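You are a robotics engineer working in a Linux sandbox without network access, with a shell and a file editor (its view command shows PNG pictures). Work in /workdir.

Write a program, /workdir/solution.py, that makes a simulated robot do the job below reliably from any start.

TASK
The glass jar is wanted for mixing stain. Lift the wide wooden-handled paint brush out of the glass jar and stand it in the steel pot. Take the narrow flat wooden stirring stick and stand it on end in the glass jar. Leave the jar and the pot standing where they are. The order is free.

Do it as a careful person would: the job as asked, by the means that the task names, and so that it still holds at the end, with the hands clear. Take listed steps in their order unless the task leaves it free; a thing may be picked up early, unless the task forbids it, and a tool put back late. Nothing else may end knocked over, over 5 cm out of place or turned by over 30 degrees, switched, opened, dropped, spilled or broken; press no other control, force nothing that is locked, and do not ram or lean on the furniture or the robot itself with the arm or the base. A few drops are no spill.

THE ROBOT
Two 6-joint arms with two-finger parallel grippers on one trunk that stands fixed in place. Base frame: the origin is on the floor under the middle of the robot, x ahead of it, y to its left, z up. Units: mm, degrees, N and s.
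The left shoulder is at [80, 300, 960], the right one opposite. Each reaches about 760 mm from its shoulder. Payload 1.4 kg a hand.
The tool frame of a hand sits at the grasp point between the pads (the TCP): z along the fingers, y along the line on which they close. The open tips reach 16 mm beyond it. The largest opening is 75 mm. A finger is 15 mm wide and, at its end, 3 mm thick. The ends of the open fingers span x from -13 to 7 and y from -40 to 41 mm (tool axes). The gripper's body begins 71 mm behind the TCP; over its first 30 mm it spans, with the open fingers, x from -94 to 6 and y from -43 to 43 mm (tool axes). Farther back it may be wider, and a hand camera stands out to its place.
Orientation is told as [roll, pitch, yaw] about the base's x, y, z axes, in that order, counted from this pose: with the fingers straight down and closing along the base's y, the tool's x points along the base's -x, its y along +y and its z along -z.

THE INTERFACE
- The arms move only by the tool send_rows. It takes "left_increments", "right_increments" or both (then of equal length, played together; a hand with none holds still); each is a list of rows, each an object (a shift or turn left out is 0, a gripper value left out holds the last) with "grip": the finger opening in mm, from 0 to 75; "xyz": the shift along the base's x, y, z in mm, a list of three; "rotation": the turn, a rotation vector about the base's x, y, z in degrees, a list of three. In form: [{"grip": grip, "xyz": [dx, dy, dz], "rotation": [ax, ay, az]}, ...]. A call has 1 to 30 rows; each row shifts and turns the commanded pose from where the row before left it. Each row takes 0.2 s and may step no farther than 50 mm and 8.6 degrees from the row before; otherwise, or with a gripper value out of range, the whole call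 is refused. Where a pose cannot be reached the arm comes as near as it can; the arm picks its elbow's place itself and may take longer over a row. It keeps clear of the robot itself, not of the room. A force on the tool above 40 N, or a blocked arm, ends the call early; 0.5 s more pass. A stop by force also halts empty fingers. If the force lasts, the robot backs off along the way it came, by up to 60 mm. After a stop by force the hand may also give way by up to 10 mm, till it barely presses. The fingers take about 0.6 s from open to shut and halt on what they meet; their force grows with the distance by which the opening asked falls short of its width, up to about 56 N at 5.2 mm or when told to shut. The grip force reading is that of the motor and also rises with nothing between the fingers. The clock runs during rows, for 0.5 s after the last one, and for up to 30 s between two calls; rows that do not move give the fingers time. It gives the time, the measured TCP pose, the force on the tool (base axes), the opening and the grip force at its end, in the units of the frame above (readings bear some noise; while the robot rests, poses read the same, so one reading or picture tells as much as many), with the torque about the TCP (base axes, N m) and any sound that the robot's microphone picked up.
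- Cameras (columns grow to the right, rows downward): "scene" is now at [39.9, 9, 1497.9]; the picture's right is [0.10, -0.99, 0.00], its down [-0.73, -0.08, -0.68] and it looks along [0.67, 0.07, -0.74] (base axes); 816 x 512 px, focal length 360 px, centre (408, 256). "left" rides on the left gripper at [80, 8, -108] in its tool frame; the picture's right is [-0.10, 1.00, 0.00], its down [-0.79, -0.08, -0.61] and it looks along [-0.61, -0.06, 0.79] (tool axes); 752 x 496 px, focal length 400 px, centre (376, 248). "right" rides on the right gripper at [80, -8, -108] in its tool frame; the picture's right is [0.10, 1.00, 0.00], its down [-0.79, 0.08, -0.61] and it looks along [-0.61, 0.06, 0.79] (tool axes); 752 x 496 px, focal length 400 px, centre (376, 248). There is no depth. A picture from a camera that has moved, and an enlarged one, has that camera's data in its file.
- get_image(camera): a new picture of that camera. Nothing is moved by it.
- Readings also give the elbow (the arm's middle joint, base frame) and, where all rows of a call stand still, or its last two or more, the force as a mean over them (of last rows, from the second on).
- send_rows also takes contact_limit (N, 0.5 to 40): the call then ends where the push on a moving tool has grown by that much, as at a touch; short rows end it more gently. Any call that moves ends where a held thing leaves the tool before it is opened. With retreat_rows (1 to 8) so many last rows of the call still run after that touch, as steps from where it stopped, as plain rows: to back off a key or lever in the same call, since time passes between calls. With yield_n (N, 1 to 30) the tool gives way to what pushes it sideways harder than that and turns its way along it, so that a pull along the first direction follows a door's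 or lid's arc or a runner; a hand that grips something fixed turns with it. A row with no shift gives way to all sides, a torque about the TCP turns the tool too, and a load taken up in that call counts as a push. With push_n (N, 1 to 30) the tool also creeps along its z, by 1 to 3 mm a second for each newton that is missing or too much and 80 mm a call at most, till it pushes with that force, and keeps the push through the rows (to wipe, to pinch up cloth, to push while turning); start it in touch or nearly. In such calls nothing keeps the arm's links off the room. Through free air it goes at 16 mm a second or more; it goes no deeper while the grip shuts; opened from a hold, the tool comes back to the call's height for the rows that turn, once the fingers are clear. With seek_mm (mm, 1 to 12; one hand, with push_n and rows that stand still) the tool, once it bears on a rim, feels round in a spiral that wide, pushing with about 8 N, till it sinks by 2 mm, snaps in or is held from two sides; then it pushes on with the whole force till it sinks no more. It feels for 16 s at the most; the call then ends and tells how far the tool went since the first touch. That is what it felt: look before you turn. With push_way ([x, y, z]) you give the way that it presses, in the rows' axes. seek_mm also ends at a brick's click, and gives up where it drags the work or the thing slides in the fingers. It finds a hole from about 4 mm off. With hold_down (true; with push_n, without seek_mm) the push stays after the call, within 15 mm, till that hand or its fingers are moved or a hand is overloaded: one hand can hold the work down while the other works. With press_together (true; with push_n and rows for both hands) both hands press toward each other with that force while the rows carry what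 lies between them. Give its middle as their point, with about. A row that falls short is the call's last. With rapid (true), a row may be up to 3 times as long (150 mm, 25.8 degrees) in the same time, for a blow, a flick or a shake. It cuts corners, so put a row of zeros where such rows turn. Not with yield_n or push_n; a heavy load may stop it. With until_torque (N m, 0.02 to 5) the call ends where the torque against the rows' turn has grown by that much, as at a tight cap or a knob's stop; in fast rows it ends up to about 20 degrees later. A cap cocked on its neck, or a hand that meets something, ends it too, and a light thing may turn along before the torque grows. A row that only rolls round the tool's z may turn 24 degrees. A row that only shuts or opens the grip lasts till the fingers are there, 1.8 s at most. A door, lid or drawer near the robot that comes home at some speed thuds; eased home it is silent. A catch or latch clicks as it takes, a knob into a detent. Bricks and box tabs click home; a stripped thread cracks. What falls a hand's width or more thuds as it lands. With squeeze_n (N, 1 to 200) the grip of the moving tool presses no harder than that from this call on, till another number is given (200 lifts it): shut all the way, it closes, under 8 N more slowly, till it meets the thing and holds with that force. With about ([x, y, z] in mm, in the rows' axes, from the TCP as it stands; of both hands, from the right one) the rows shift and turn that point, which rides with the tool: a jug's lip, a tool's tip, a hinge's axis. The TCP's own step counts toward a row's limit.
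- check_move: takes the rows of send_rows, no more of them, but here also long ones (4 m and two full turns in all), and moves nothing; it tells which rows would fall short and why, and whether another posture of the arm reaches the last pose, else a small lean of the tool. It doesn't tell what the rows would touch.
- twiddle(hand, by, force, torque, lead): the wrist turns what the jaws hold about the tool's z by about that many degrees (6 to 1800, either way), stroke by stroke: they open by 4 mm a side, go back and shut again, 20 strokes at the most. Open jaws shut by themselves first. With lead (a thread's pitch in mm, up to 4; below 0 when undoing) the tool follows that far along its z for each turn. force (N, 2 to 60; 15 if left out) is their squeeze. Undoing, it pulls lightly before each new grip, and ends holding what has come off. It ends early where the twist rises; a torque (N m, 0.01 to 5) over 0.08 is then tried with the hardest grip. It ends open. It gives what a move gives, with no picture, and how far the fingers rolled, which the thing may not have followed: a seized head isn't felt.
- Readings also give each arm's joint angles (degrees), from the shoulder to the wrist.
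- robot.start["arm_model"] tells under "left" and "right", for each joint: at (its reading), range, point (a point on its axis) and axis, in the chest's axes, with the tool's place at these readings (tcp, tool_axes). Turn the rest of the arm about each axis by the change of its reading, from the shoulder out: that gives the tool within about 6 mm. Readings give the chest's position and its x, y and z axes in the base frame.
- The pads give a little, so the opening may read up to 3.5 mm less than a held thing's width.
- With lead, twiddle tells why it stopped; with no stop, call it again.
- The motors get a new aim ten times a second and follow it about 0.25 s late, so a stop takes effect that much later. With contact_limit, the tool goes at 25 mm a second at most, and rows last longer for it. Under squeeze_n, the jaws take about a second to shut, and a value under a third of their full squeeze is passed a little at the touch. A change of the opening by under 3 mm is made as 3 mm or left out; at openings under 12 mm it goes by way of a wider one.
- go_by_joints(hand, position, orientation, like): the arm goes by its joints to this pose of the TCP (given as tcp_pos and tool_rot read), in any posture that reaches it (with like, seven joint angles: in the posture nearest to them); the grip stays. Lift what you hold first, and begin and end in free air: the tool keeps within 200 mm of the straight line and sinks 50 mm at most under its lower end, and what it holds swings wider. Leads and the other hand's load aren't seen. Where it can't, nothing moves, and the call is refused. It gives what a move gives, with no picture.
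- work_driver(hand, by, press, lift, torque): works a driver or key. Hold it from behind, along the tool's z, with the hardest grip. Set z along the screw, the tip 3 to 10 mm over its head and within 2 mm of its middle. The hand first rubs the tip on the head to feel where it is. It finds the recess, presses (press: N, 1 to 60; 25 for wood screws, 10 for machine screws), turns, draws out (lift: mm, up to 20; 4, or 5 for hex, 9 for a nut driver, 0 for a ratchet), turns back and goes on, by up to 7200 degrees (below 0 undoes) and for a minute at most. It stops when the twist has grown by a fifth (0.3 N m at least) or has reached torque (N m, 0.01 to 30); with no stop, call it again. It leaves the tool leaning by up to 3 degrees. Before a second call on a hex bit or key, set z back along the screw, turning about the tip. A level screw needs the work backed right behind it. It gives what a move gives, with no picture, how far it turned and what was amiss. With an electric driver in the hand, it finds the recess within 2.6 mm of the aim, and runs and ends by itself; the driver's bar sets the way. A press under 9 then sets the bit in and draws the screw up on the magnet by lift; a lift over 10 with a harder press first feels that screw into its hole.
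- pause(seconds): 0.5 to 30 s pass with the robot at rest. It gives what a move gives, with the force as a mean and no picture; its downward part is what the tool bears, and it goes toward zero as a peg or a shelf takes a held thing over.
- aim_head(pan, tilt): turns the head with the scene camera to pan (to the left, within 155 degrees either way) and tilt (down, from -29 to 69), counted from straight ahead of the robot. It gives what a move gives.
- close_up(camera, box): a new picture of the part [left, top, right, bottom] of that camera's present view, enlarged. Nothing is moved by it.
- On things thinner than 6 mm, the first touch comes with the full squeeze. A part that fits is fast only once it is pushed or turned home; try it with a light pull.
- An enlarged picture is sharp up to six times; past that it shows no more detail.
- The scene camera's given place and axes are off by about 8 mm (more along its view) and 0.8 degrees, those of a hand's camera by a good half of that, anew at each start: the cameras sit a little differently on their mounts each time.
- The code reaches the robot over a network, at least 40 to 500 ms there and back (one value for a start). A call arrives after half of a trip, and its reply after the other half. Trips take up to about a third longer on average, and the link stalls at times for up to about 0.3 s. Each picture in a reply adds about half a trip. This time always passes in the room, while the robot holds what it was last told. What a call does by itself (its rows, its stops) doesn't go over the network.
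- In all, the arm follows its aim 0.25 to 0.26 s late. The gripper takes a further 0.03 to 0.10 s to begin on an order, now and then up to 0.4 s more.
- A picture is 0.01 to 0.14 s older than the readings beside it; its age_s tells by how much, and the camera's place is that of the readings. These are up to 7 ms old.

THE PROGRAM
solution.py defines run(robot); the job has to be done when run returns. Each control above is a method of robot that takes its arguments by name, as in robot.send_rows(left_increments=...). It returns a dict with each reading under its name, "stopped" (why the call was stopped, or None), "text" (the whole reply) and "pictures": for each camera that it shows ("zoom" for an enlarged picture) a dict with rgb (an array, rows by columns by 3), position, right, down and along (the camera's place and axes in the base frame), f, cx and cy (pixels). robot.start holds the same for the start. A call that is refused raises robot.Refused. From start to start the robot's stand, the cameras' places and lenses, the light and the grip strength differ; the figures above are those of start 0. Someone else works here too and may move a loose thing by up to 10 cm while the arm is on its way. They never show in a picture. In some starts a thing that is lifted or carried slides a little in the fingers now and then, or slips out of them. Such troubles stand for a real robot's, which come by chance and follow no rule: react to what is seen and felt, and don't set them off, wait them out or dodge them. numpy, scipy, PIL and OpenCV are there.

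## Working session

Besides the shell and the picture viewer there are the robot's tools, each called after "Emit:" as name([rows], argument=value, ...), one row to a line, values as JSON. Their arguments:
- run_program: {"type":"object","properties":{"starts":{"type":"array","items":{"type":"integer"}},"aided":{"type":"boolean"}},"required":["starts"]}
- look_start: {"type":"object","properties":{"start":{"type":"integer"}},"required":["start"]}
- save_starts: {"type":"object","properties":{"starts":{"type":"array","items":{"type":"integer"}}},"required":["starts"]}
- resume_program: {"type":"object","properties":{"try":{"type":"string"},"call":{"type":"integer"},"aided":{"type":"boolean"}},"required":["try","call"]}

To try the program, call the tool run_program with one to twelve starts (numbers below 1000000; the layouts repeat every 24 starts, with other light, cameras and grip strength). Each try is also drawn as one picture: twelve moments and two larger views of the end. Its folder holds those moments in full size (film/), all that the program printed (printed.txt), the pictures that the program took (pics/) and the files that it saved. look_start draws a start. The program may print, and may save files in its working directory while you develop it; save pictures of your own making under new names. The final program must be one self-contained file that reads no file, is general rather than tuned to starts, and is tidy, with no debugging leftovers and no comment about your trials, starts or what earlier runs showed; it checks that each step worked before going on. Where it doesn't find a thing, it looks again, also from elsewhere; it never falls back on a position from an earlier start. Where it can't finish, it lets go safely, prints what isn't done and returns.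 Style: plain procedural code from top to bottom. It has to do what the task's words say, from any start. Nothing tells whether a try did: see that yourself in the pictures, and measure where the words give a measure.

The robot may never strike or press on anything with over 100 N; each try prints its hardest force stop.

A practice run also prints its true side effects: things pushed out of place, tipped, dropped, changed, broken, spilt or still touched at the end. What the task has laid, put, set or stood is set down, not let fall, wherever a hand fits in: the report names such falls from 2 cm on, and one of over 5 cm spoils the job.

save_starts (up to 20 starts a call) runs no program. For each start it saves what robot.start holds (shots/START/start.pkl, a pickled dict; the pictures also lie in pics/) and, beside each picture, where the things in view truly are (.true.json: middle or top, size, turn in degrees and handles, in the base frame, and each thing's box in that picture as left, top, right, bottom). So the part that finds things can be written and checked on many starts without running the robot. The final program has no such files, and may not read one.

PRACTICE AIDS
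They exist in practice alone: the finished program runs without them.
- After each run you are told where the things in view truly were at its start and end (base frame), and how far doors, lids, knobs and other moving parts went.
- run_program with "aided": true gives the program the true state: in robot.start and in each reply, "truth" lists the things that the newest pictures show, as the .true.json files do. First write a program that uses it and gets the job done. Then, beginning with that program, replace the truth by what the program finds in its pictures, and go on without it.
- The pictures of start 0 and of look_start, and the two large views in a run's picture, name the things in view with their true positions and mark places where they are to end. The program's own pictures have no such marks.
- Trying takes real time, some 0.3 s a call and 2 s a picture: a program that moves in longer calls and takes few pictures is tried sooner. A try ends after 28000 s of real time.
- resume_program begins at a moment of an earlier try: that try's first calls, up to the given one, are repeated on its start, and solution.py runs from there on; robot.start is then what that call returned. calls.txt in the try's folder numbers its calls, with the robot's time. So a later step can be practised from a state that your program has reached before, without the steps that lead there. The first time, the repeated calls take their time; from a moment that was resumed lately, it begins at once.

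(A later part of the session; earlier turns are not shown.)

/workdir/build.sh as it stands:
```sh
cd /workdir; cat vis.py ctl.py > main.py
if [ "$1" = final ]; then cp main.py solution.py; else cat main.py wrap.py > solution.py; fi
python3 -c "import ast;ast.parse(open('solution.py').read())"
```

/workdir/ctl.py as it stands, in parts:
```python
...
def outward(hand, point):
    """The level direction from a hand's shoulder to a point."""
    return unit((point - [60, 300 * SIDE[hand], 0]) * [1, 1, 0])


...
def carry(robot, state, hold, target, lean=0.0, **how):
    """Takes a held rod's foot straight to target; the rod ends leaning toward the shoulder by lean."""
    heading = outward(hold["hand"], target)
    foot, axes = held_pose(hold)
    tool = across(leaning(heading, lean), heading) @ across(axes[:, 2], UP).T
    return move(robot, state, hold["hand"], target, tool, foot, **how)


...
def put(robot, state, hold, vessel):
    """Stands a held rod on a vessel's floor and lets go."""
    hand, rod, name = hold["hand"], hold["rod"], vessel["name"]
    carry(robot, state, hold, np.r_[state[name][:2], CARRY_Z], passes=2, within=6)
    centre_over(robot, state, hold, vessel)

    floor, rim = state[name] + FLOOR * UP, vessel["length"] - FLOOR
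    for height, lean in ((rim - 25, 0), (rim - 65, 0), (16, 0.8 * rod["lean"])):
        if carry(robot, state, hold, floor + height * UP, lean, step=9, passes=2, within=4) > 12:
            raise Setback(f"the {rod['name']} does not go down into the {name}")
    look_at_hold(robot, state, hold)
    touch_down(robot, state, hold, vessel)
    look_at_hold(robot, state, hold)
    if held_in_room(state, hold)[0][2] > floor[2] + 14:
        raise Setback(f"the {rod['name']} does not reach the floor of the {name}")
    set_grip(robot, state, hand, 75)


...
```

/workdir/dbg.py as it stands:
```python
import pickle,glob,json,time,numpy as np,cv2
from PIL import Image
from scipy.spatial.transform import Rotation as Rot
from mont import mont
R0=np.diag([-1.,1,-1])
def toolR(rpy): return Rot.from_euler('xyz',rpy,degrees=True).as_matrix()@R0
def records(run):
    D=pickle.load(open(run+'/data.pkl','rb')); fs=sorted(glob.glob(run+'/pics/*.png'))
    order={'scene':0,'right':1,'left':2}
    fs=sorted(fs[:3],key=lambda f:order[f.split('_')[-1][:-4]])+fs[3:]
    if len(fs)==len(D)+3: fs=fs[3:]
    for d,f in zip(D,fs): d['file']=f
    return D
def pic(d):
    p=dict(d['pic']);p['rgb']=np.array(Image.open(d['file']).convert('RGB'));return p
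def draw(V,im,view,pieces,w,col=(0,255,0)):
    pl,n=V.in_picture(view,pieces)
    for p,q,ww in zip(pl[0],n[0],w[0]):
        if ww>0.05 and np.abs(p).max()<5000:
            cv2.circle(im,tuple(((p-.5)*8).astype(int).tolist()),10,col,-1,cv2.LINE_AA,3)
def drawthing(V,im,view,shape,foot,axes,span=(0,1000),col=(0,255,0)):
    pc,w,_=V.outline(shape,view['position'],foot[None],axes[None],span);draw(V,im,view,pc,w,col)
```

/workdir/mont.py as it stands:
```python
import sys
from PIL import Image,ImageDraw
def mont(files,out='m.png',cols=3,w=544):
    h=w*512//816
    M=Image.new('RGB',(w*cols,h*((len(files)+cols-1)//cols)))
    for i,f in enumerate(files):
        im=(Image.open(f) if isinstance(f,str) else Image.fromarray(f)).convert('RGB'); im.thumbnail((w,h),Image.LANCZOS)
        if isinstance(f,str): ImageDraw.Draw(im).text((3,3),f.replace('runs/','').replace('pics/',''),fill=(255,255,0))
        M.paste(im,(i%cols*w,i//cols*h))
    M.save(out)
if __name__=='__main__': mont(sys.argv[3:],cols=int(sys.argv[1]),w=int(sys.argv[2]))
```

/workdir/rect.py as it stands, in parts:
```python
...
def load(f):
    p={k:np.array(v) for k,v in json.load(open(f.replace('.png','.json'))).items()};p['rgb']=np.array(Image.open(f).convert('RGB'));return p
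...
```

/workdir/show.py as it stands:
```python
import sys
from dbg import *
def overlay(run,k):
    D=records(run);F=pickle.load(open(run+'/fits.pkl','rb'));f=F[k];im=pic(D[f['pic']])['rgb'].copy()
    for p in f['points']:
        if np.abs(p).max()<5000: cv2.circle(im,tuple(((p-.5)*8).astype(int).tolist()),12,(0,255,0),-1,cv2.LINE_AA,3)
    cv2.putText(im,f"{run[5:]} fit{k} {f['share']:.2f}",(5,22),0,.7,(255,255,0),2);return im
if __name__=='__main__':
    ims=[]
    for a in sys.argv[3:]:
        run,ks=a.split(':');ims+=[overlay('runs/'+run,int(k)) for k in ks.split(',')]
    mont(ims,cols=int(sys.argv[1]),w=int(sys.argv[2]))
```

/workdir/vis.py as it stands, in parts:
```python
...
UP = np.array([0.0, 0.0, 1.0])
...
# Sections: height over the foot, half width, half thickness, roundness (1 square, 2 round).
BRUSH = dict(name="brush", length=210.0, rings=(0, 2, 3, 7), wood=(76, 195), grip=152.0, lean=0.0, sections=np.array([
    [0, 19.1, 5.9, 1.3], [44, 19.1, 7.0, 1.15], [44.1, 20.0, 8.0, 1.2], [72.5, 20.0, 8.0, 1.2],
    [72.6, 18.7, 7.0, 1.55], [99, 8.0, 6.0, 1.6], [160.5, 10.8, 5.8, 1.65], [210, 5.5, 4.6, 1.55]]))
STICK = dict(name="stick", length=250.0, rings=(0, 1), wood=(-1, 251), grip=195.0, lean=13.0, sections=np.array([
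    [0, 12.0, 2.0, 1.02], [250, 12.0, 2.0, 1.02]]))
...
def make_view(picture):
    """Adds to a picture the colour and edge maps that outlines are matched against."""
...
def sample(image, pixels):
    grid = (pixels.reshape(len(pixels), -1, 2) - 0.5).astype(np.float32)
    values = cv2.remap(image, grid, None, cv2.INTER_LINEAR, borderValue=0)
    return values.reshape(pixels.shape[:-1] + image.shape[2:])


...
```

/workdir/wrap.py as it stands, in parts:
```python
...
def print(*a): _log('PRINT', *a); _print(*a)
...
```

View /workdir/runs/010_start1/film.png

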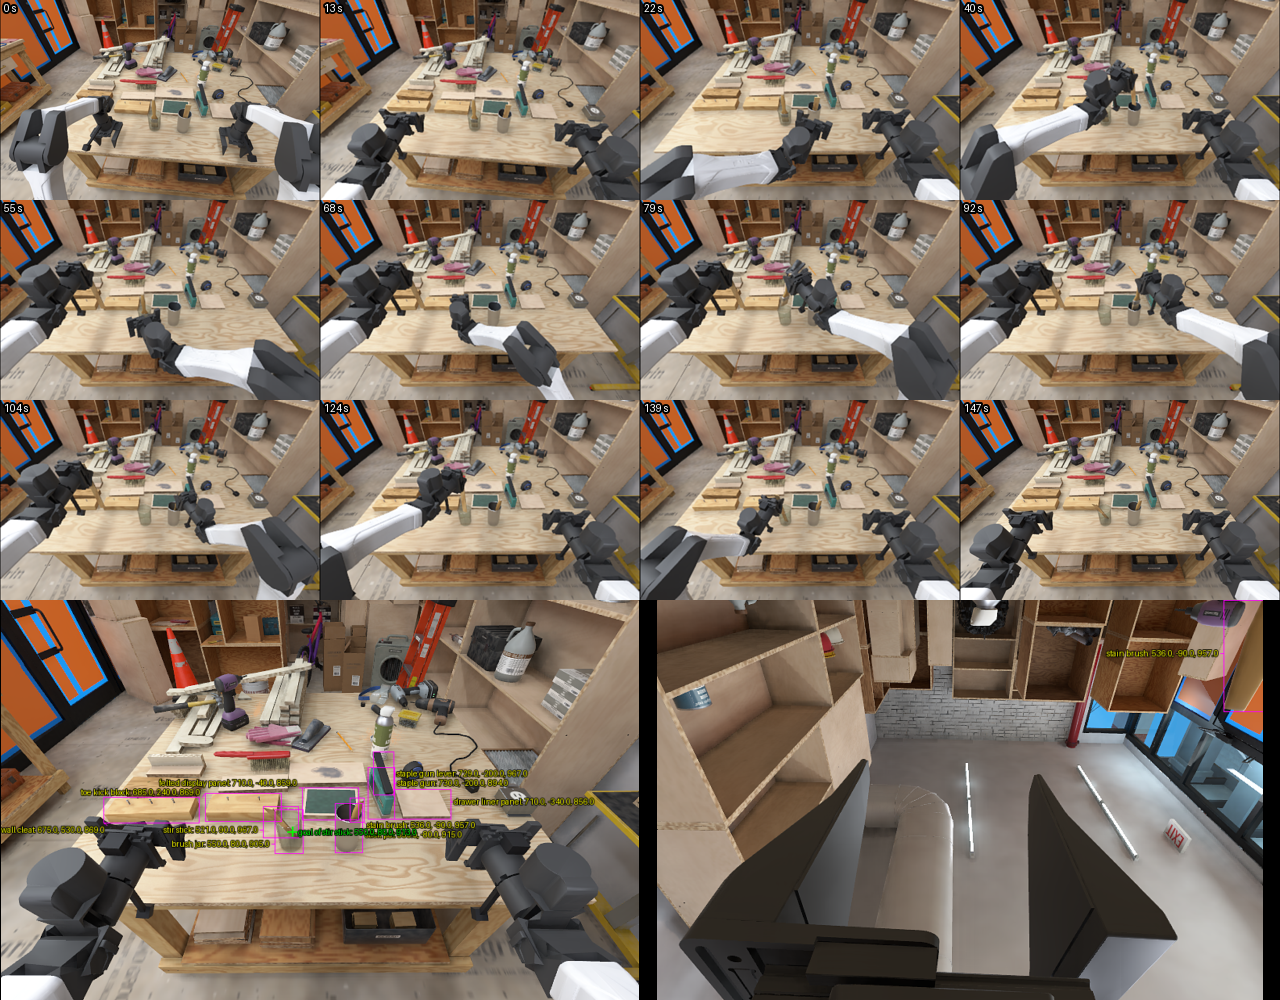

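```bash
cd /workdir && python3 - <<'E'
s=open('ctl.py').read()
s=s.replace('''    for height, lean in ((rim - 25, 0), (rim - 65, 0), (16, 0.8 * rod["lean"])):
        if carry(robot, state, hold, floor + height * UP, lean, step=9, passes=2, within=4) > 12:''','''    to_wall = -rod["to_wall"] * outward(hand, floor)
    for height, share in ((rim - 25, 0), (rim - 65, 0.4), (16, 1)):
        place = floor + height * UP + share * to_wall
        if carry(robot, state, hold, place, share * rod["lean"], step=9, passes=2, within=3) > 12:''')
open('ctl.py','w').write(s)
s=open('vis.py').read()
s=s.replace('lean=0.0, sections','lean=0.0, to_wall=0.0, sections').replace('lean=13.0, sections','lean=6.0, to_wall=12.0, sections')
open('vis.py','w').write(s)
E
sh build.sh dev
cat > sum.sh <<'E'
for d in runs/$1_start*; do echo "== $d"; grep "HOVER\|REACH\|STOP\|OPEN\|PRINT\|Error" $d/log.txt | sed 's/est mid-base[^|]*//' | cut -c1-${2:-170}; grep '^#' $d/log.txt | tail -1 | sed 's/.*|/END/'; done
E
```

```text
(no output)
```

Emit:
run_program(starts=[9,10,11,12,13,14,15,16], aided=true)

```text
start 9: the program ran to its end; ended at 145 s after 103 calls; force stops 0; side effects: none; picture: runs/011_start9/film.png
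truly, at the start (base frame, mm): stain brush middle [550.0, 80.0, 959.0], turned -90.0 degrees; stick pot middle [550.0, -80.0, 915.0], turned -90.0 degrees; stir stick middle [525.0, -80.0, 975.0], turned -90.0 degrees; brush jar middle [550.0, 80.0, 905.0], turned -90.0 degrees; toe kick block middle [685.0, 240.0, 869.0], turned -90.0 degrees; drawer liner panel middle [710.0, -340.0, 856.0], turned -90.0 degrees; staple gun middle [730.0, -200.0, 894.0], turned -82.0 degrees; staple gun lever middle [729.0, -200.0, 967.0], turned to -0.0 degrees (shut 0.0, open 19.0); wall cleat middle [675.0, 530.0, 869.0], turned -88.0 degrees; felted display panel middle [710.0, -40.0, 859.0], turned -92.0 degrees; shelf pin rail middle [810.0, 230.0, 859.0], turned -87.0 degrees
truly, at the end (base frame, mm): stain brush middle [533.0, -84.0, 958.0], turned -66.0 degrees; stick pot middle [550.0, -80.0, 915.0], turned -90.0 degrees; stir stick middle [523.0, 95.0, 968.0], turned -116.0 degrees; brush jar middle [550.0, 80.0, 905.0], turned -90.0 degrees; nail middle [695.0, 290.0, 898.0], slid to 0.0 (shut 0.0, open 14.0); toe kick block middle [685.0, 240.0, 869.0], turned -90.0 degrees; nail middle [695.0, 190.0, 898.0], slid to 0.0 (shut 0.0, open 14.0); staple gun lever middle [729.0, -200.0, 967.0], turned to -0.0 degrees (shut 0.0, open 19.0); staple gun middle [730.0, -200.0, 894.0], turned -82.0 degrees; drawer liner panel middle [710.0, -340.0, 856.0], turned -90.0 degrees; wall cleat middle [675.0, 530.0, 869.0], turned -88.0 degrees
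truly, parts that move: staple gun lever turns from 0 (shut) to 19 (open) degrees: -0 at the start, -0 to -0 on the way, -0 at the end; nail slides from 0 (shut) to 14 (open) mm: 0 at the start, 0 to 0 on the way, 0 at the end
done: [True, True]

start 10: the program ran to its end; ended at 141 s after 99 calls; force stops 0; side effects: none; picture: runs/011_start10/film.png
truly, at the start (base frame, mm): stain brush middle [600.0, 130.0, 959.0], turned -90.0 degrees; stick pot middle [600.0, -30.0, 915.0], turned -90.0 degrees; stir stick middle [575.0, -30.0, 975.0], turned -90.0 degrees; brush jar middle [600.0, 130.0, 905.0], turned -90.0 degrees; toe kick block middle [735.0, 290.0, 869.0], turned -90.0 degrees; drawer liner panel middle [760.0, -290.0, 856.0], turned -90.0 degrees; staple gun middle [780.0, -150.0, 894.0], turned -82.0 degrees; staple gun lever middle [779.0, -150.0, 967.0], turned to -0.0 degrees (shut 0.0, open 19.0); wall cleat middle [725.0, 580.0, 869.0], turned -88.0 degrees
truly, at the end (base frame, mm): stain brush middle [585.0, -41.0, 958.0], turned -57.0 degrees; stick pot middle [600.0, -30.0, 915.0], turned -90.0 degrees; stir stick middle [571.0, 141.0, 967.0], turned -110.0 degrees; brush jar middle [600.0, 130.0, 905.0], turned -90.0 degrees; nail middle [745.0, 340.0, 898.0], slid to 0.0 (shut 0.0, open 14.0); nail middle [745.0, 240.0, 898.0], slid to 0.0 (shut 0.0, open 14.0); toe kick block middle [735.0, 290.0, 869.0], turned -90.0 degrees; drawer liner panel middle [760.0, -290.0, 856.0], turned -90.0 degrees; staple gun lever middle [779.0, -150.0, 967.0], turned to -0.0 degrees (shut 0.0, open 19.0); staple gun middle [780.0, -150.0, 894.0], turned -82.0 degrees
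truly, parts that move: staple gun lever turns from 0 (shut) to 19 (open) degrees: -0 at the start, -0 to -0 on the way, -0 at the end; nail slides from 0 (shut) to 14 (open) mm: 0 at the start, 0 to 0 on the way, 0 at the end
done: [True, True]

start 11: the program ran to its end; ended at 146 s after 97 calls; force stops 0; side effects: none; picture: runs/011_start11/film.png
truly, at the start (base frame, mm): stain brush middle [600.0, 80.0, 959.0], turned -90.0 degrees; stick pot middle [600.0, -80.0, 915.0], turned -90.0 degrees; stir stick middle [575.0, -80.0, 975.0], turned -90.0 degrees; brush jar middle [600.0, 80.0, 905.0], turned -90.0 degrees; toe kick block middle [735.0, 240.0, 869.0], turned -90.0 degrees; drawer liner panel middle [760.0, -340.0, 856.0], turned -90.0 degrees; staple gun middle [780.0, -200.0, 894.0], turned -82.0 degrees; wall cleat middle [725.0, 530.0, 869.0], turned -88.0 degrees; staple gun lever middle [779.0, -200.0, 967.0], turned to -0.0 degrees (shut 0.0, open 19.0); felted display panel middle [760.0, -40.0, 859.0], turned -92.0 degrees
truly, at the end (base frame, mm): stain brush middle [583.0, -82.0, 957.0], turned -83.0 degrees; stick pot middle [600.0, -80.0, 915.0], turned -90.0 degrees; stir stick middle [571.0, 90.0, 967.0], turned -109.0 degrees; brush jar middle [600.0, 80.0, 905.0], turned -90.0 degrees; nail middle [745.0, 290.0, 898.0], slid to 0.0 (shut 0.0, open 14.0); toe kick block middle [735.0, 240.0, 869.0], turned -90.0 degrees; nail middle [745.0, 190.0, 898.0], slid to 0.0 (shut 0.0, open 14.0); staple gun lever middle [779.0, -200.0, 967.0], turned to -0.0 degrees (shut 0.0, open 19.0); staple gun middle [780.0, -200.0, 894.0], turned -82.0 degrees; drawer liner panel middle [760.0, -340.0, 856.0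], turned -90.0 degrees
truly, parts that move: staple gun lever turns from 0 (shut) to 19 (open) degrees: -0 at the start, -0 to -0 on the way, -0 at the end; nail slides from 0 (shut) to 14 (open) mm: 0 at the start, 0 to 0 on the way, 0 at the end
done: [True, True]

start 12: the program ran to its end; ended at 186 s after 105 calls; force stops 0; side effects: none; picture: runs/011_start12/film.png
truly, at the start (base frame, mm): stain brush middle [650.0, 80.0, 959.0], turned -90.0 degrees; stick pot middle [650.0, -80.0, 915.0], turned -90.0 degrees; stir stick middle [625.0, -80.0, 975.0], turned -90.0 degrees; brush jar middle [650.0, 80.0, 905.0], turned -90.0 degrees; toe kick block middle [785.0, 240.0, 869.0], turned -90.0 degrees; drawer liner panel middle [810.0, -340.0, 856.0], turned -90.0 degrees; staple gun middle [830.0, -200.0, 894.0], turned -82.0 degrees; wall cleat middle [775.0, 530.0, 869.0], turned -88.0 degrees
truly, at the end (base frame, mm): stain brush middle [635.0, -92.0, 958.0], turned -58.0 degrees; stick pot middle [650.0, -80.0, 915.0], turned -90.0 degrees; stir stick middle [620.0, 86.0, 968.0], turned -102.0 degrees; brush jar middle [650.0, 80.0, 905.0], turned -90.0 degrees
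truly, parts that move: staple gun lever turns from 0 (shut) to 19 (open) degrees: -0 at the start, -0 to -0 on the way, -0 at the end; nail slides from 0 (shut) to 14 (open) mm: 0 at the start, 0 to 0 on the way, 0 at the end
done: [True, True]

start 13: the program ran to its end; ended at 310 s after 165 calls; force stops 0; side effects: none; picture: runs/011_start13/film.png
truly, at the start (base frame, mm): stain brush middle [550.0, 80.0, 959.0], turned -90.0 degrees; stick pot middle [550.0, -80.0, 915.0], turned -90.0 degrees; stir stick middle [525.0, -80.0, 975.0], turned -90.0 degrees; brush jar middle [550.0, 80.0, 905.0], turned -90.0 degrees; toe kick block middle [685.0, 240.0, 869.0], turned -90.0 degrees; drawer liner panel middle [710.0, -340.0, 856.0], turned -90.0 degrees; staple gun middle [730.0, -200.0, 894.0], turned -82.0 degrees; staple gun lever middle [729.0, -200.0, 967.0], turned to -0.0 degrees (shut 0.0, open 19.0); wall cleat middle [675.0, 530.0, 869.0], turned -88.0 degrees; felted display panel middle [710.0, -40.0, 859.0], turned -92.0 degrees; shelf pin rail middle [810.0, 230.0, 859.0], turned -87.0 degrees; screw gun plug middle [780.0, -535.0, 853.0], turned 110.0 degrees
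truly, at the end (base frame, mm): stain brush middle [550.0, 80.0, 959.0], turned -90.0 degrees; stick pot middle [550.0, -80.0, 915.0], turned -90.0 degrees; stir stick middle [525.0, -80.0, 975.0], turned -90.0 degrees; brush jar middle [550.0, 80.0, 905.0], turned -90.0 degrees; toe kick block middle [685.0, 240.0, 869.0], turned -90.0 degrees; staple gun lever middle [729.0, -200.0, 967.0], turned to -0.0 degrees (shut 0.0, open 19.0); staple gun middle [730.0, -200.0, 894.0], turned -82.0 degrees; drawer liner panel middle [710.0, -340.0, 856.0], turned -90.0 degrees; wall cleat middle [675.0, 530.0, 869.0], turned -88.0 degrees
truly, parts that move: staple gun lever turns from 0 (shut) to 19 (open) degrees: -0 at the start, -0 to -0 on the way, -0 at the end; nail slides from 0 (shut) to 14 (open) mm: 0 at the start, 0 to 0 on the way, 0 at the end
setback: the left hand's camera does not find the stick
setback: the left hand's camera does not find the stick
setback: the left hand's camera does not find the stick
setback: the left hand's camera does not find the stick
setback: the left hand's camera does not find the stick
setback: the left hand's camera does not find the stick
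setback: the left hand's camera does not find the stick
setback: the left hand's camera does not find the stick
setback: the left hand's camera does not find the stick
setback: the left hand's camera does not find the stick
setback: the left hand's camera does not find the stick
setback: the left hand's camera does not find the stick
setback: the left hand's camera does not find the stick
setback: the left hand's camera does not find the stick
done: [False, False]

start 14: the program ran to its end; ended at 163 s after 104 calls; force stops 0; side effects: none; picture: runs/011_start14/film.png
truly, at the start (base frame, mm): stain brush middle [600.0, 130.0, 959.0], turned -90.0 degrees; stick pot middle [600.0, -30.0, 915.0], turned -90.0 degrees; stir stick middle [575.0, -30.0, 975.0], turned -90.0 degrees; brush jar middle [600.0, 130.0, 905.0], turned -90.0 degrees; toe kick block middle [735.0, 290.0, 869.0], turned -90.0 degrees; drawer liner panel middle [760.0, -290.0, 856.0], turned -90.0 degrees; staple gun middle [780.0, -150.0, 894.0], turned -82.0 degrees; staple gun lever middle [779.0, -150.0, 967.0], turned to -0.0 degrees (shut 0.0, open 19.0); wall cleat middle [725.0, 580.0, 869.0], turned -88.0 degrees
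truly, at the end (base frame, mm): stain brush middle [606.0, -28.0, 959.0], turned -63.0 degrees; stick pot middle [600.0, -30.0, 915.0], turned -90.0 degrees; stir stick middle [572.0, 142.0, 967.0], turned -112.0 degrees; brush jar middle [600.0, 130.0, 905.0], turned -90.0 degrees; nail middle [745.0, 340.0, 898.0], slid to 0.0 (shut 0.0, open 14.0); nail middle [745.0, 240.0, 898.0], slid to 0.0 (shut 0.0, open 14.0); toe kick block middle [735.0, 290.0, 869.0], turned -90.0 degrees; drawer liner panel middle [760.0, -290.0, 856.0], turned -90.0 degrees; staple gun lever middle [779.0, -150.0, 967.0], turned to -0.0 degrees (shut 0.0, open 19.0); staple gun middle [780.0, -150.0, 894.0], turned -82.0 degrees
truly, parts that move: staple gun lever turns from 0 (shut) to 19 (open) degrees: -0 at the start, -0 to -0 on the way, -0 at the end; nail slides from 0 (shut) to 14 (open) mm: 0 at the start, 0 to 0 on the way, 0 at the end; spray adhesive button slides from 0 (shut) to 3 (open) mm: -0 at the start, -0 to -0 on the way, -0 at the end
done: [True, True]

start 15: the program ran to its end; ended at 154 s after 97 calls; force stops 0; side effects: none; picture: runs/011_start15/film.png
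truly, at the start (base frame, mm): stain brush middle [600.0, 80.0, 959.0], turned -90.0 degrees; stick pot middle [600.0, -80.0, 915.0], turned -90.0 degrees; stir stick middle [575.0, -80.0, 975.0], turned -90.0 degrees; brush jar middle [600.0, 80.0, 905.0], turned -90.0 degrees; toe kick block middle [735.0, 240.0, 869.0], turned -90.0 degrees; drawer liner panel middle [760.0, -340.0, 856.0], turned -90.0 degrees; staple gun middle [780.0, -200.0, 894.0], turned -82.0 degrees; wall cleat middle [725.0, 530.0, 869.0], turned -88.0 degrees; staple gun lever middle [779.0, -200.0, 967.0], turned to -0.0 degrees (shut 0.0, open 19.0); felted display panel middle [760.0, -40.0, 859.0], turned -92.0 degrees
truly, at the end (base frame, mm): stain brush middle [606.0, -79.0, 959.0], turned -66.0 degrees; stick pot middle [600.0, -80.0, 915.0], turned -90.0 degrees; stir stick middle [573.0, 95.0, 967.0], turned -116.0 degrees; brush jar middle [600.0, 80.0, 905.0], turned -90.0 degrees; nail middle [745.0, 290.0, 898.0], slid to 0.0 (shut 0.0, open 14.0); toe kick block middle [735.0, 240.0, 869.0], turned -90.0 degrees; nail middle [745.0, 190.0, 898.0], slid to 0.0 (shut 0.0, open 14.0); staple gun lever middle [779.0, -200.0, 967.0], turned to -0.0 degrees (shut 0.0, open 19.0); staple gun middle [780.0, -200.0, 894.0], turned -82.0 degrees; drawer liner panel middle [760.0, -340.0, 856.0], turned -90.0 degrees; wall cleat middle [725.0, 530.0, 869.0], turned -88.0 degrees
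truly, parts that move: staple gun lever turns from 0 (shut) to 19 (open) degrees: -0 at the start, -0 to -0 on the way, -0 at the end; nail slides from 0 (shut) to 14 (open) mm: 0 at the start, 0 to 0 on the way, 0 at the end; spray adhesive button slides from 0 (shut) to 3 (open) mm: -0 at the start, -0 to -0 on the way, -0 at the end
done: [True, True]

start 16: the program ran to its end; ended at 144 s after 107 calls; force stops 0; side effects: none; picture: runs/011_start16/film.png
truly, at the start (base frame, mm): stain brush middle [650.0, 80.0, 959.0], turned -90.0 degrees; stick pot middle [650.0, -80.0, 915.0], turned -90.0 degrees; stir stick middle [625.0, -80.0, 975.0], turned -90.0 degrees; brush jar middle [650.0, 80.0, 905.0], turned -90.0 degrees; toe kick block middle [785.0, 240.0, 869.0], turned -90.0 degrees; drawer liner panel middle [810.0, -340.0, 856.0], turned -90.0 degrees; staple gun middle [830.0, -200.0, 894.0], turned -82.0 degrees; wall cleat middle [775.0, 530.0, 869.0], turned -88.0 degrees
truly, at the end (base frame, mm): stain brush middle [650.0, -76.0, 959.0], turned -69.0 degrees; stick pot middle [650.0, -80.0, 915.0], turned -90.0 degrees; stir stick middle [621.0, 88.0, 977.0], turned -108.0 degrees; brush jar middle [650.0, 79.0, 905.0], turned -91.0 degrees
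truly, parts that move: staple gun lever turns from 0 (shut) to 19 (open) degrees: -0 at the start, -0 to -0 on the way, -0 at the end; nail slides from 0 (shut) to 14 (open) mm: 0 at the start, 0 to 0 on the way, 0 at the end
done: [True, True]
```

```bash
cd /workdir && sh sum.sh 011 | grep -v "does not find" | sed 's/\[[0-9]*, [-0-9]*\] \[[0-9]*, [-0-9]*\] *$//' ; grep fit runs/011_start13/log.txt | head -14 | cut -c1-150; sed -n '/OPEN left/,$p' runs/011_start9/log.txt | cut -c1-200 | head -5;  sed -n '/OPEN left/,$p' runs/011_start16/log.txt | cut -c1-200 | head -5; python3 show.py 2 752 011_start13:7,8,9,0
```

```text
== runs/011_start10
HOVER brush est foot-base [0, -1, 160] |  brush [597, -34, 1116] y-61 t1 f1011 stick [557, 321, 1134] y-89 t6 f1010 
OPEN right |  brush [599, -34, 959] y-61 t3 f854 stick [557, 321, 1135] y-89 t6 f1010 
HOVER stick est foot-base [4, -1, 160] |  brush [585, -41, 958] y-57 t11 f853 stick [600, 128, 1134] y-108 t2 f1009 
OPEN left |  brush [585, -41, 958] y-57 t11 f853 stick [576, 134, 978] y-108 t9 f854 
PRINT done: [True, True]
END brush [585, -41, 958] y-57 t11 f853 stick [571, 141, 967] y-110 t26 f854 
== runs/011_start11
HOVER brush est foot-base [-1, -1, 165] |  brush [587, -78, 1122] y-68 t3 f1016 stick [565, 274, 1136] y-90 t7 f1011 
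OPEN right |  brush [591, -75, 960] y-68 t5 f854 stick [566, 275, 1137] y-90 t7 f1012 
HOVER stick est foot-base [-3, -1, 165] |  brush [583, -82, 957] y-83 t13 f853 stick [594, 84, 1140] y-109 t3 f1014 
OPEN left |  brush [583, -82, 957] y-83 t13 f853 stick [577, 92, 978] y-109 t10 f854 
PRINT done: [True, True]
END brush [583, -82, 957] y-83 t13 f853 stick [571, 90, 967] y-109 t26 f854 
== runs/011_start12
HOVER brush est foot-base [1, -1, 166] |  brush [645, -87, 1121] y-71 t3 f1015 stick [613, 275, 1137] y-90 t9 f1013 
OPEN right |  brush [648, -87, 960] y-71 t4 f854 stick [614, 275, 1138] y-90 t9 f1013 
HOVER stick est foot-base [0, -2, 165] |  brush [635, -92, 958] y-58 t11 f853 stick [645, 73, 1138] y-108 t4 f1012 
OPEN left |  brush [635, -92, 958] y-58 t11 f853 stick [625, 82, 977] y-107 t11 f854 
PRINT done: [True, True]
END brush [635, -92, 958] y-58 t11 f853 stick [620, 86, 968] y-102 t26 f854 
== runs/011_start13
OPEN left |  brush [550, 80, 959] y-90 t0 f854 stick [525, -80, 975] y-90 t15 f854 
OPEN left |  brush [550, 80, 959] y-90 t0 f854 stick [525, -80, 975] y-90 t15 f854 
OPEN left |  brush [550, 80, 959] y-90 t0 f854 stick [525, -80, 975] y-90 t15 f854 
OPEN left |  brush [550, 80, 959] y-90 t0 f854 stick [525, -80, 975] y-90 t15 f854 
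OPEN left |  brush [550, 80, 959] y-90 t0 f854 stick [525, -80, 975] y-90 t15 f854 
OPEN left |  brush [550, 80, 959] y-90 t0 f854 stick [525, -80, 975] y-90 t15 f854 
OPEN left |  brush [550, 80, 959] y-90 t0 f854 stick [525, -80, 975] y-90 t15 f854 
OPEN left |  brush [550, 80, 959] y-90 t0 f854 stick [525, -80, 975] y-90 t15 f854 
OPEN left |  brush [550, 80, 959] y-90 t0 f854 stick [525, -80, 975] y-90 t15 f854 
OPEN left |  brush [550, 80, 959] y-90 t0 f854 stick [525, -80, 975] y-90 t15 f854 
OPEN left |  brush [550, 80, 959] y-90 t0 f854 stick [525, -80, 975] y-90 t15 f854 
OPEN left |  brush [550, 80, 959] y-90 t0 f854 stick [525, -80, 975] y-90 t15 f854 
OPEN left |  brush [550, 80, 959] y-90 t0 f854 stick [525, -80, 975] y-90 t15 f854 
OPEN left |  brush [550, 80, 959] y-90 t0 f854 stick [525, -80, 975] y-90 t15 f854 
PRINT done: [False, False]
END brush [550, 80, 959] y-90 t0 f854 stick [525, -80, 975] y-90 t15 f854 
== runs/011_start14
HOVER brush est foot-base [-1, -2, 159] |  brush [601, -35, 1115] y-64 t2 f1009 stick [558, 320, 1137] y-86 t7 f1013 
OPEN right |  brush [606, -32, 960] y-63 t2 f854 stick [558, 321, 1137] y-86 t7 f1013 
HOVER stick est foot-base [-2, -3, 155] |  brush [606, -28, 959] y-63 t0 f854 stick [596, 126, 1130] y-106 t1 f1005 
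OPEN left |  brush [606, -28, 959] y-63 t0 f854 stick [578, 138, 978] y-105 t10 f854 
PRINT done: [True, True]
END brush [606, -28, 959] y-63 t0 f854 stick [572, 142, 967] y-112 t26 f854 
== runs/011_start15
HOVER brush est foot-base [2, 0, 162] |  brush [604, -82, 1117] y-66 t3 f1011 stick [560, 271, 1134] y-89 t6 f1009 
OPEN right |  brush [606, -82, 960] y-66 t2 f854 stick [560, 272, 1135] y-89 t6 f1010 
HOVER stick est foot-base [1, -1, 159] |  brush [606, -79, 959] y-66 t0 f854 stick [602, 86, 1137] y-107 t3 f1011 
OPEN left |  brush [606, -79, 959] y-66 t0 f854 stick [578, 95, 978] y-108 t9 f854 
PRINT done: [True, True]
END brush [606, -79, 959] y-66 t0 f854 stick [573, 95, 967] y-116 t26 f854 
== runs/011_start16
HOVER brush est foot-base [-1, -1, 160] |  brush [645, -78, 1119] y-69 t1 f1014 stick [612, 272, 1147] y-90 t5 f1022 
OPEN right |  brush [647, -76, 959] y-69 t1 f854 stick [612, 272, 1147] y-90 t5 f1022 
HOVER stick est foot-base [-1, -3, 168] |  brush [650, -76, 959] y-69 t0 f854 stick [643, 77, 1146] y-108 t1 f1021 
OPEN left |  brush [650, -76, 959] y-69 t0 f854 stick [621, 88, 978] y-107 t10 f854 
PRINT done: [True, True]
END brush [650, -76, 959] y-69 t0 f854 stick [621, 88, 977] y-108 t10 f854 
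== runs/011_start9
HOVER brush est foot-base [0, -4, 163] |  brush [544, -85, 1118] y-63 t2 f1013 stick [517, 274, 1133] y-89 t7 f1008 
OPEN right |  brush [544, -79, 959] y-63 t4 f854 stick [517, 274, 1134] y-89 t7 f1009 
HOVER stick est foot-base [-3, -2, 164] |  brush [533, -84, 958] y-66 t11 f853 stick [548, 88, 1135] y-109 t4 f1009 
OPEN left |  brush [533, -84, 958] y-66 t11 f853 stick [530, 98, 977] y-110 t12 f854 
PRINT done: [True, True]
END brush [533, -84, 958] y-66 t11 f853 stick [523, 95, 968] y-116 t26 f854 
   fit0 pic3 prepare>calibrate_hand>fit_fingers [0.3, 0.6, 5.7] 0.92 (0.3s)
   fit1 pic4 prepare>calibrate_hand>fit_fingers [-2.2, 1.3, 3.5] 0.94 (0.3s)
   fit2 pic6 prepare>find_vessels>fit_vessel [-42.6, -126.1, 0.0] 0.71 (0.9s)
   fit3 pic7 prepare>find_vessels>fit_vessel [-6.5, 1.4, 8.1] 0.70 (0.2s)
   fit4 pic7 prepare>find_vessels>fit_vessel [-40.9, 37.4, -0.0] 0.77 (1.2s)
   fit5 pic8 prepare>find_vessels>fit_vessel [3.2, 0.7, -4.3] 0.77 (0.2s)
   fit6 pic9 locate>look_into>look_at_vessel>fit_vessel [4.8, -1.2, 0.0] 0.71 (0.2s)
   fit7 pic9 locate>look_into>fit_standing>fit_thing [-2.0, 2.0, -31.2, 3.4, -1.5] 0.72 (1.2s)
   fit8 pic10 take>fit_near>fit_thing [1.5, 21.4, 2.9, -0.2, -0.6, 0.4] 0.31 (0.6s)
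   fit9 pic11 locate>look_into>look_at_vessel>fit_vessel [0.1, 0.0, 0.0] 0.70 (0.1s)
   fit10 pic11 locate>look_into>fit_standing>fit_thing [-2.0, 1.9, -31.2, 3.3, -1.8] 0.74 (0.8s)
   fit11 pic12 locate>look_into>look_at_vessel>fit_vessel [0.0, 0.1, 0.0] 0.70 (0.1s)
   fit12 pic12 locate>look_into>fit_standing>fit_thing [-1.9, 1.8, -31.2, 3.3, -1.6] 0.75 (0.7s)
   fit13 pic13 take>fit_near>fit_thing [-0.1, 21.7, 3.2, -0.2, -0.8, 0.4] 0.32 (0.5s)
OPEN left |  brush [533, -84, 958] y-66 t11 f853 stick [530, 98, 977] y-110 t12 f854 [550, 80] [550, -80]
#99 139.9 put>set_grip>set_grip l [526, 107, 1055] F[1, 0, -1] w74.9 | brush [533, -84, 958] y-66 t11 f853 stick [523, 95, 968] y-116 t26 f854 [550, 80] [550, -80] 
#100 141.7 rest l [463, 134, 1074] F[4, -2, -1] w74.9 | brush [533, -84, 958] y-66 t11 f853 stick [523, 95, 968] y-116 t26 f854 [550, 80] [550, -80] 
#101 143.2 rest l [404, 135, 1075] F[-1, 0, -1] w74.9 | brush [533, -84, 958] y-66 t11 f853 stick [523, 95, 968] y-116 t26 f854 [550, 80] [550, -80] 
#102 145.2 rest l [401, 299, 1088] F[3, -1, 1] w74.9 | brush [533, -84, 958] y-66 t11 f853 stick [523, 95, 968] y-116 t26 f854 [550, 80] [550, -80] 
OPEN left |  brush [650, -76, 959] y-69 t0 f854 stick [621, 88, 978] y-107 t10 f854 [650, 79] [650, -80]
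#103 138.2 put>set_grip>set_grip l [635, 91, 1024] F[0, -1, -2] w74.5 | brush [650, -76, 959] y-69 t0 f854 stick [621, 88, 977] y-108 t10 f854 [650, 79] [650, -80] 
#104 140.0 rest l [573, 112, 1036] F[6, -1, -3] w74.5 | brush [650, -76, 959] y-69 t0 f854 stick [621, 88, 977] y-108 t10 f854 [650, 79] [650, -80] 
#105 141.6 rest l [499, 114, 1083] F[0, 0, 0] w74.5 | brush [650, -76, 959] y-69 t0 f854 stick [621, 88, 977] y-108 t10 f854 [650, 79] [650, -80] 
#106 143.8 rest l [400, 299, 1086] F[3, -1, 1] w74.5 | brush [650, -76, 959] y-69 t0 f854 stick [621, 88, 977] y-108 t10 f854 [650, 79] [650, -80] 
```

View /workdir/m.png

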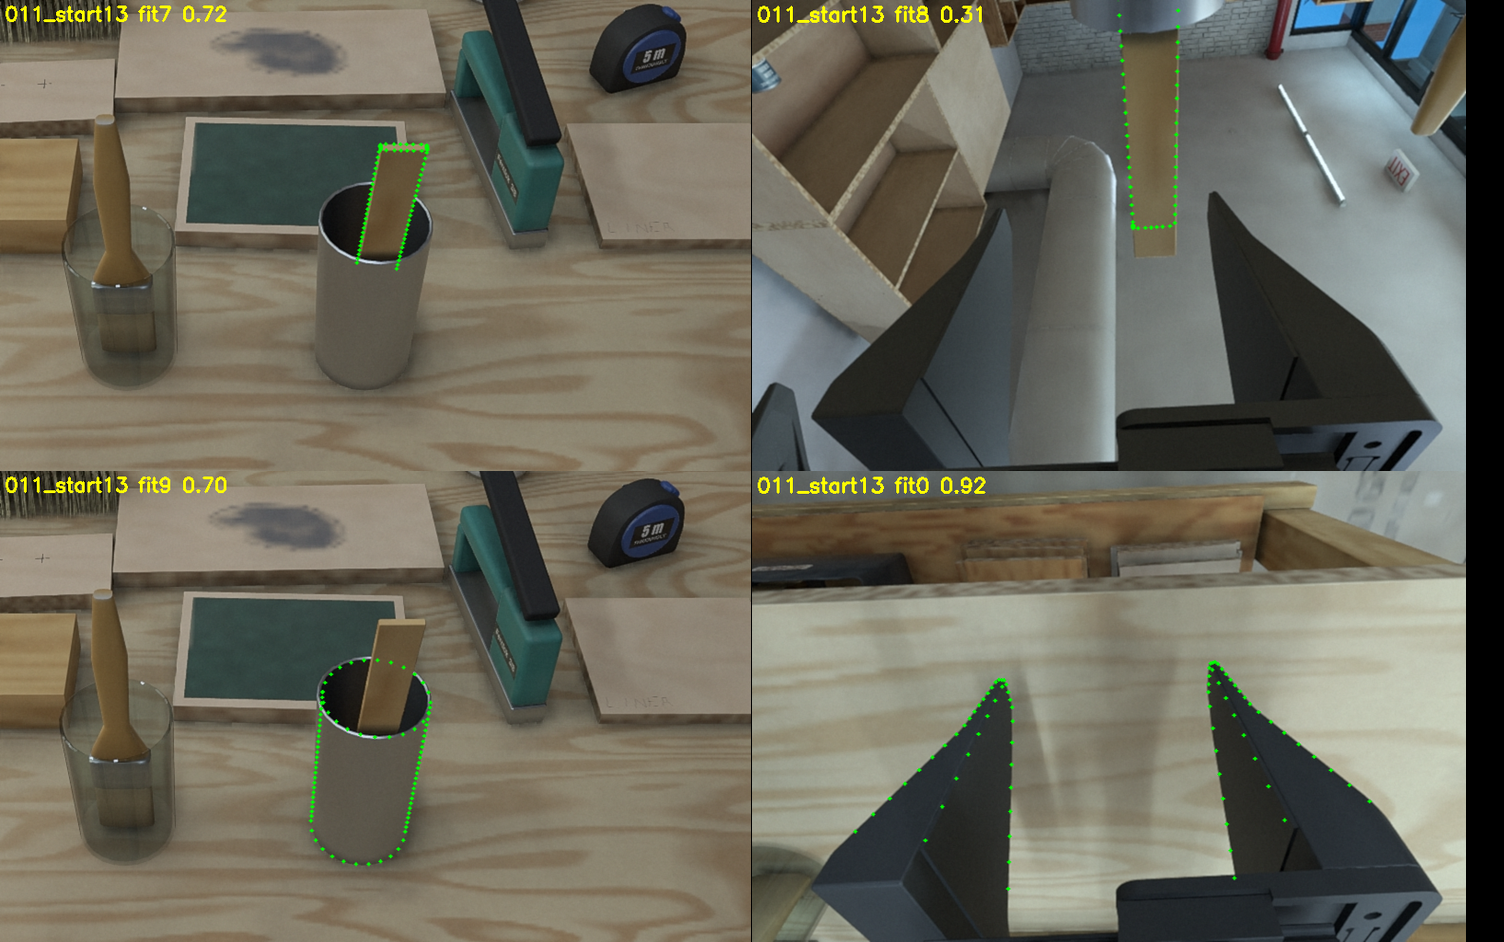

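```bash
cd /workdir
tail -14 runs/011_start10/calls.txt | cut -c1-160; grep "touch_down l\|set_grip l" runs/011_start10/log.txt | cut -c1-170 | sed 's/brush.*stick//'
cat > solution.py <<'E'
import numpy as np
def run(robot):
    def show(tag,r):
        t={x['name']:x for x in r['truth']}.get('stir stick')
        print(tag,r['left_tcp_pos'],r['left_gripper_width'],r['left_grip_force'],t and (t['centre'],t['tilt'],t['yaw'],t['foot_top_z']))
    show('start',robot.get_image(camera='scene'))
    for n in (8,3,1):
        show(f'squeeze{n}',robot.send_rows(left_increments=[{'grip':0}]*2,squeeze_n=n))
    show('w25',robot.send_rows(left_increments=[{'grip':25.5}]))
    show('pause',robot.pause(seconds=1))
    show('w30',robot.send_rows(left_increments=[{'grip':30}]))
    show('w75',robot.send_rows(left_increments=[{'grip':75}]))
    show('pause',robot.pause(seconds=10))
E
cat > t2.py <<'E'
from dbg import *
import vis as V
for run in sorted(glob.glob('runs/01[01]_*')):
    D=records(run);F=pickle.load(open(run+'/fits.pkl','rb'));seen=set();o=run[5:]
    for f in F:
        key=(D[f['pic']]['cam'],f['where'].split('>')[0]+('S' if 'standing' in f['where'] else ''))
        if key in seen or key[1] not in('take','locateS'): continue
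        seen.add(key)
        v=V.make_view(pic(D[f['pic']]));P=f['points'];n=25
        if len(P)<50: continue
        mid=(P[:n]+P[n:2*n])/2
        mid=mid[(mid[:,1]>5)&(mid[:,1]<490)][4:]
        c=V.sample(v['colour'],mid[None])[0]
        w=v['colour'][...,1];g=v['colour'][...,2]
        grey=w<np.percentile(w,50)
        o+=f" | {key[0][0]} rod {np.percentile(c[:,1],20):.2f} {np.median(c[:,1]):.2f} g{np.median(c[:,2]-.14*c[:,1]):+.2f} pic {np.percentile(w,10):.2f} {np.percentile(w,35):.2f} g{np.median((g-.14*w)[grey]):+.2f}"
    print(o)
E
python3 t2.py
```

```text
86 127.4 s send_rows
87 128.4 s send_rows
88 129.4 s send_rows
89 130.4 s send_rows
90 131.4 s send_rows
91 132.4 s send_rows
92 133.3 s send_rows
93 134.4 s send_rows
94 134.4 s get_image
95 136.1 s send_rows
96 137.9 s send_rows
97 139.5 s send_rows
98 141.2 s send_rows
99 141.3 s close_up
#22 31.4 take>set_grip>set_grip l [580, -30, 1039] F[-2, 3, 1] w21.8 |  [575, -30, 975] y-90 t15 f854 [600, 130] [600, -30] 
#83 124.4 put>touch_down l [588, 132, 1055] F[4, -1, -1] w21.8 |  [574, 135, 994] y-108 t7 f870 [600, 130] [600, -30] 
#84 125.4 put>touch_down l [588, 133, 1054] F[1, 0, 1] w21.8 |  [573, 135, 994] y-108 t7 f869 [600, 130] [600, -30] 
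#85 126.4 put>touch_down l [587, 133, 1054] F[0, 0, 3] w21.8 |  [573, 135, 993] y-108 t8 f869 [600, 130] [600, -30] 
#86 127.4 put>touch_down l [587, 133, 1050] F[0, 0, 3] w21.8 |  [573, 135, 989] y-108 t8 f865 [600, 130] [600, -30] 
#87 128.4 put>touch_down l [587, 133, 1045] F[0, 0, 1] w21.8 |  [573, 135, 985] y-108 t7 f860 [600, 130] [600, -30] 
#88 129.4 put>touch_down l [588, 133, 1041] F[-1, 0, 2] w21.8 |  [574, 135, 981] y-108 t8 f856 [600, 130] [600, -30] 
#89 130.4 put>touch_down l [587, 133, 1039] F[2, 0, 4] w21.8 |  [573, 135, 978] y-108 t8 f854 [600, 130] [600, -30] 
#90 131.4 put>touch_down l [588, 133, 1038] F[0, 0, 2] w21.8 |  [575, 134, 978] y-108 t8 f854 [600, 130] [600, -30] 
#91 132.4 put>touch_down l [588, 133, 1038] F[0, 1, 3] w21.8 |  [575, 134, 978] y-108 t9 f854 [600, 130] [600, -30] 
#92 133.3 put>touch_down l [588, 132, 1038] F[-3, 1, 4] w21.8 |  [576, 134, 978] y-108 t10 f854 [600, 130] [600, -30] 
#93 134.4 put>touch_down l [588, 132, 1039] F[0, -1, -4] w21.8 |  [576, 134, 978] y-108 t9 f854 [600, 130] [600, -30] 
#95 136.1 put>set_grip>set_grip l [588, 133, 1034] F[1, -1, 0] w74.8 |  [571, 141, 967] y-110 t26 f854 [600, 130] [600, -30] 
010_start0 | z rod 0.56 0.62 g+0.01 pic -0.00 0.22 g+0.02 | l rod 0.54 0.60 g+0.01 pic -0.06 0.01 g+0.01 | r rod 0.42 0.55 g+0.02 pic -0.12 0.05 g+0.02
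010_start1 | z rod 0.54 0.60 g-0.02 pic -0.00 0.21 g-0.01 | l rod 0.50 0.56 g-0.01 pic -0.02 0.08 g-0.01 | r rod 0.33 0.47 g+0.02 pic -0.11 0.05 g+0.02
010_start2 | z rod 0.64 0.70 g-0.01 pic 0.09 0.28 g+0.00 | l rod 0.62 0.63 g+0.00 pic -0.05 0.05 g+0.00 | r rod 0.49 0.58 g+0.00 pic -0.06 0.05 g-0.01
010_start3 | z rod 0.53 0.57 g+0.00 pic -0.01 0.19 g+0.01 | l rod 0.50 0.59 g-0.01 pic -0.04 0.05 g-0.00 | r rod 0.49 0.60 g-0.01 pic -0.03 0.10 g-0.01
011_start10 | z rod 0.60 0.66 g-0.00 pic 0.05 0.24 g+0.00 | l rod 0.58 0.60 g-0.01 pic -0.06 0.03 g-0.02 | r rod 0.55 0.67 g-0.01 pic -0.01 0.11 g-0.02
011_start11 | z rod 0.67 0.73 g+0.02 pic 0.06 0.29 g+0.03 | l rod 0.51 0.59 g+0.03 pic -0.20 -0.11 g+0.04 | r rod 0.63 0.73 g-0.00 pic -0.03 0.09 g-0.01
011_start12 | z rod 0.58 0.63 g+0.01 pic -0.00 0.21 g+0.01 | l rod 0.61 0.63 g-0.00 pic -0.02 0.07 g-0.00 | r rod 0.49 0.62 g+0.00 pic -0.10 0.05 g-0.01
011_start13 | z rod 0.49 0.56 g+0.01 pic -0.03 0.19 g+0.02 | l rod 0.35 0.44 g+0.03 pic -0.16 -0.05 g+0.05
011_start14 | z rod 0.73 0.80 g-0.01 pic 0.15 0.33 g+0.01 | l rod 0.74 0.75 g-0.01 pic 0.03 0.11 g-0.00 | r rod 0.64 0.79 g-0.01 pic -0.02 0.14 g-0.00
011_start15 | z rod 0.63 0.69 g-0.00 pic 0.07 0.28 g+0.01 | l rod 0.58 0.68 g-0.01 pic -0.01 0.05 g-0.01 | r rod 0.49 0.66 g-0.01 pic -0.03 0.11 g-0.01
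011_start16 | z rod 0.58 0.64 g-0.01 pic 0.06 0.26 g+0.00 | l rod 0.52 0.55 g+0.00 pic 0.01 0.11 g+0.01 | r rod 0.40 0.54 g+0.00 pic -0.05 0.12 g+0.00
011_start9 | z rod 0.61 0.66 g-0.00 pic 0.02 0.24 g+0.01 | l rod 0.62 0.72 g-0.01 pic -0.04 0.03 g-0.01 | r rod 0.47 0.62 g+0.00 pic -0.13 0.01 g-0.00
```

Emit:
resume_program(try="011_start10", call=94, aided=true)

```text
start 10: the program crashed; ended at 135 s after 1 calls; force stops 0; side effects: stir stick is still touched; picture: runs/012_start10/film.png
truly, at the start (base frame, mm): stain brush middle [600.0, 130.0, 959.0], turned -90.0 degrees; stick pot middle [600.0, -30.0, 915.0], turned -90.0 degrees; stir stick middle [575.0, -30.0, 975.0], turned -90.0 degrees; brush jar middle [600.0, 130.0, 905.0], turned -90.0 degrees; toe kick block middle [735.0, 290.0, 869.0], turned -90.0 degrees; drawer liner panel middle [760.0, -290.0, 856.0], turned -90.0 degrees; staple gun middle [780.0, -150.0, 894.0], turned -82.0 degrees; staple gun lever middle [779.0, -150.0, 967.0], turned to -0.0 degrees (shut 0.0, open 19.0); wall cleat middle [725.0, 580.0, 869.0], turned -88.0 degrees
truly, at the end (base frame, mm): stain brush middle [585.0, -41.0, 958.0], turned -57.0 degrees; stick pot middle [600.0, -30.0, 915.0], turned -90.0 degrees; stir stick middle [576.0, 134.0, 978.0], turned -108.0 degrees; brush jar middle [600.0, 130.0, 905.0], turned -90.0 degrees; toe kick block middle [735.0, 290.0, 869.0], turned -90.0 degrees; felted display panel middle [760.0, 10.0, 859.0], turned -92.0 degrees; staple gun lever middle [779.0, -150.0, 967.0], turned to -0.0 degrees (shut 0.0, open 19.0); shelf pin rail middle [860.0, 280.0, 859.0], turned -87.0 degrees; staple gun middle [780.0, -150.0,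 894.0], turned -82.0 degrees; marked shelf middle [915.0, 20.0, 859.0], turned -89.0 degrees; drawer liner panel middle [760.0, -290.0, 856.0], turned -90.0 degrees; hand brush middle [975.0, 300.0, 889.0], turned -86.0 degrees
truly, parts that move: staple gun lever turns from 0 (shut) to 19 (open) degrees: -0 at the start, -0 to -0 on the way, -0 at the end
Traceback (most recent call last):
  File "solution.py", line 6, in run
    show('start',robot.get_image(camera='scene'))
    ~~~~^^^^^^^^^^^^^^^^^^^^^^^^^^^^^^^^^^^^^^^^^
  File "solution.py", line 5, in show
    print(tag,r['left_tcp_pos'],r['left_gripper_width'],r['left_grip_force'],t and (t['centre'],t['tilt'],t['yaw'],t['foot_top_z']))
              ~^^^^^^^^^^^^^^^^
KeyError: 'left_tcp_pos'
```

```bash
cd /workdir && sed -i "s/show('start',robot.get_image(camera='scene'))/robot.get_image(camera='scene');show('start',robot.pause(seconds=0.5))/" solution.py
```

```text
(no output)
```

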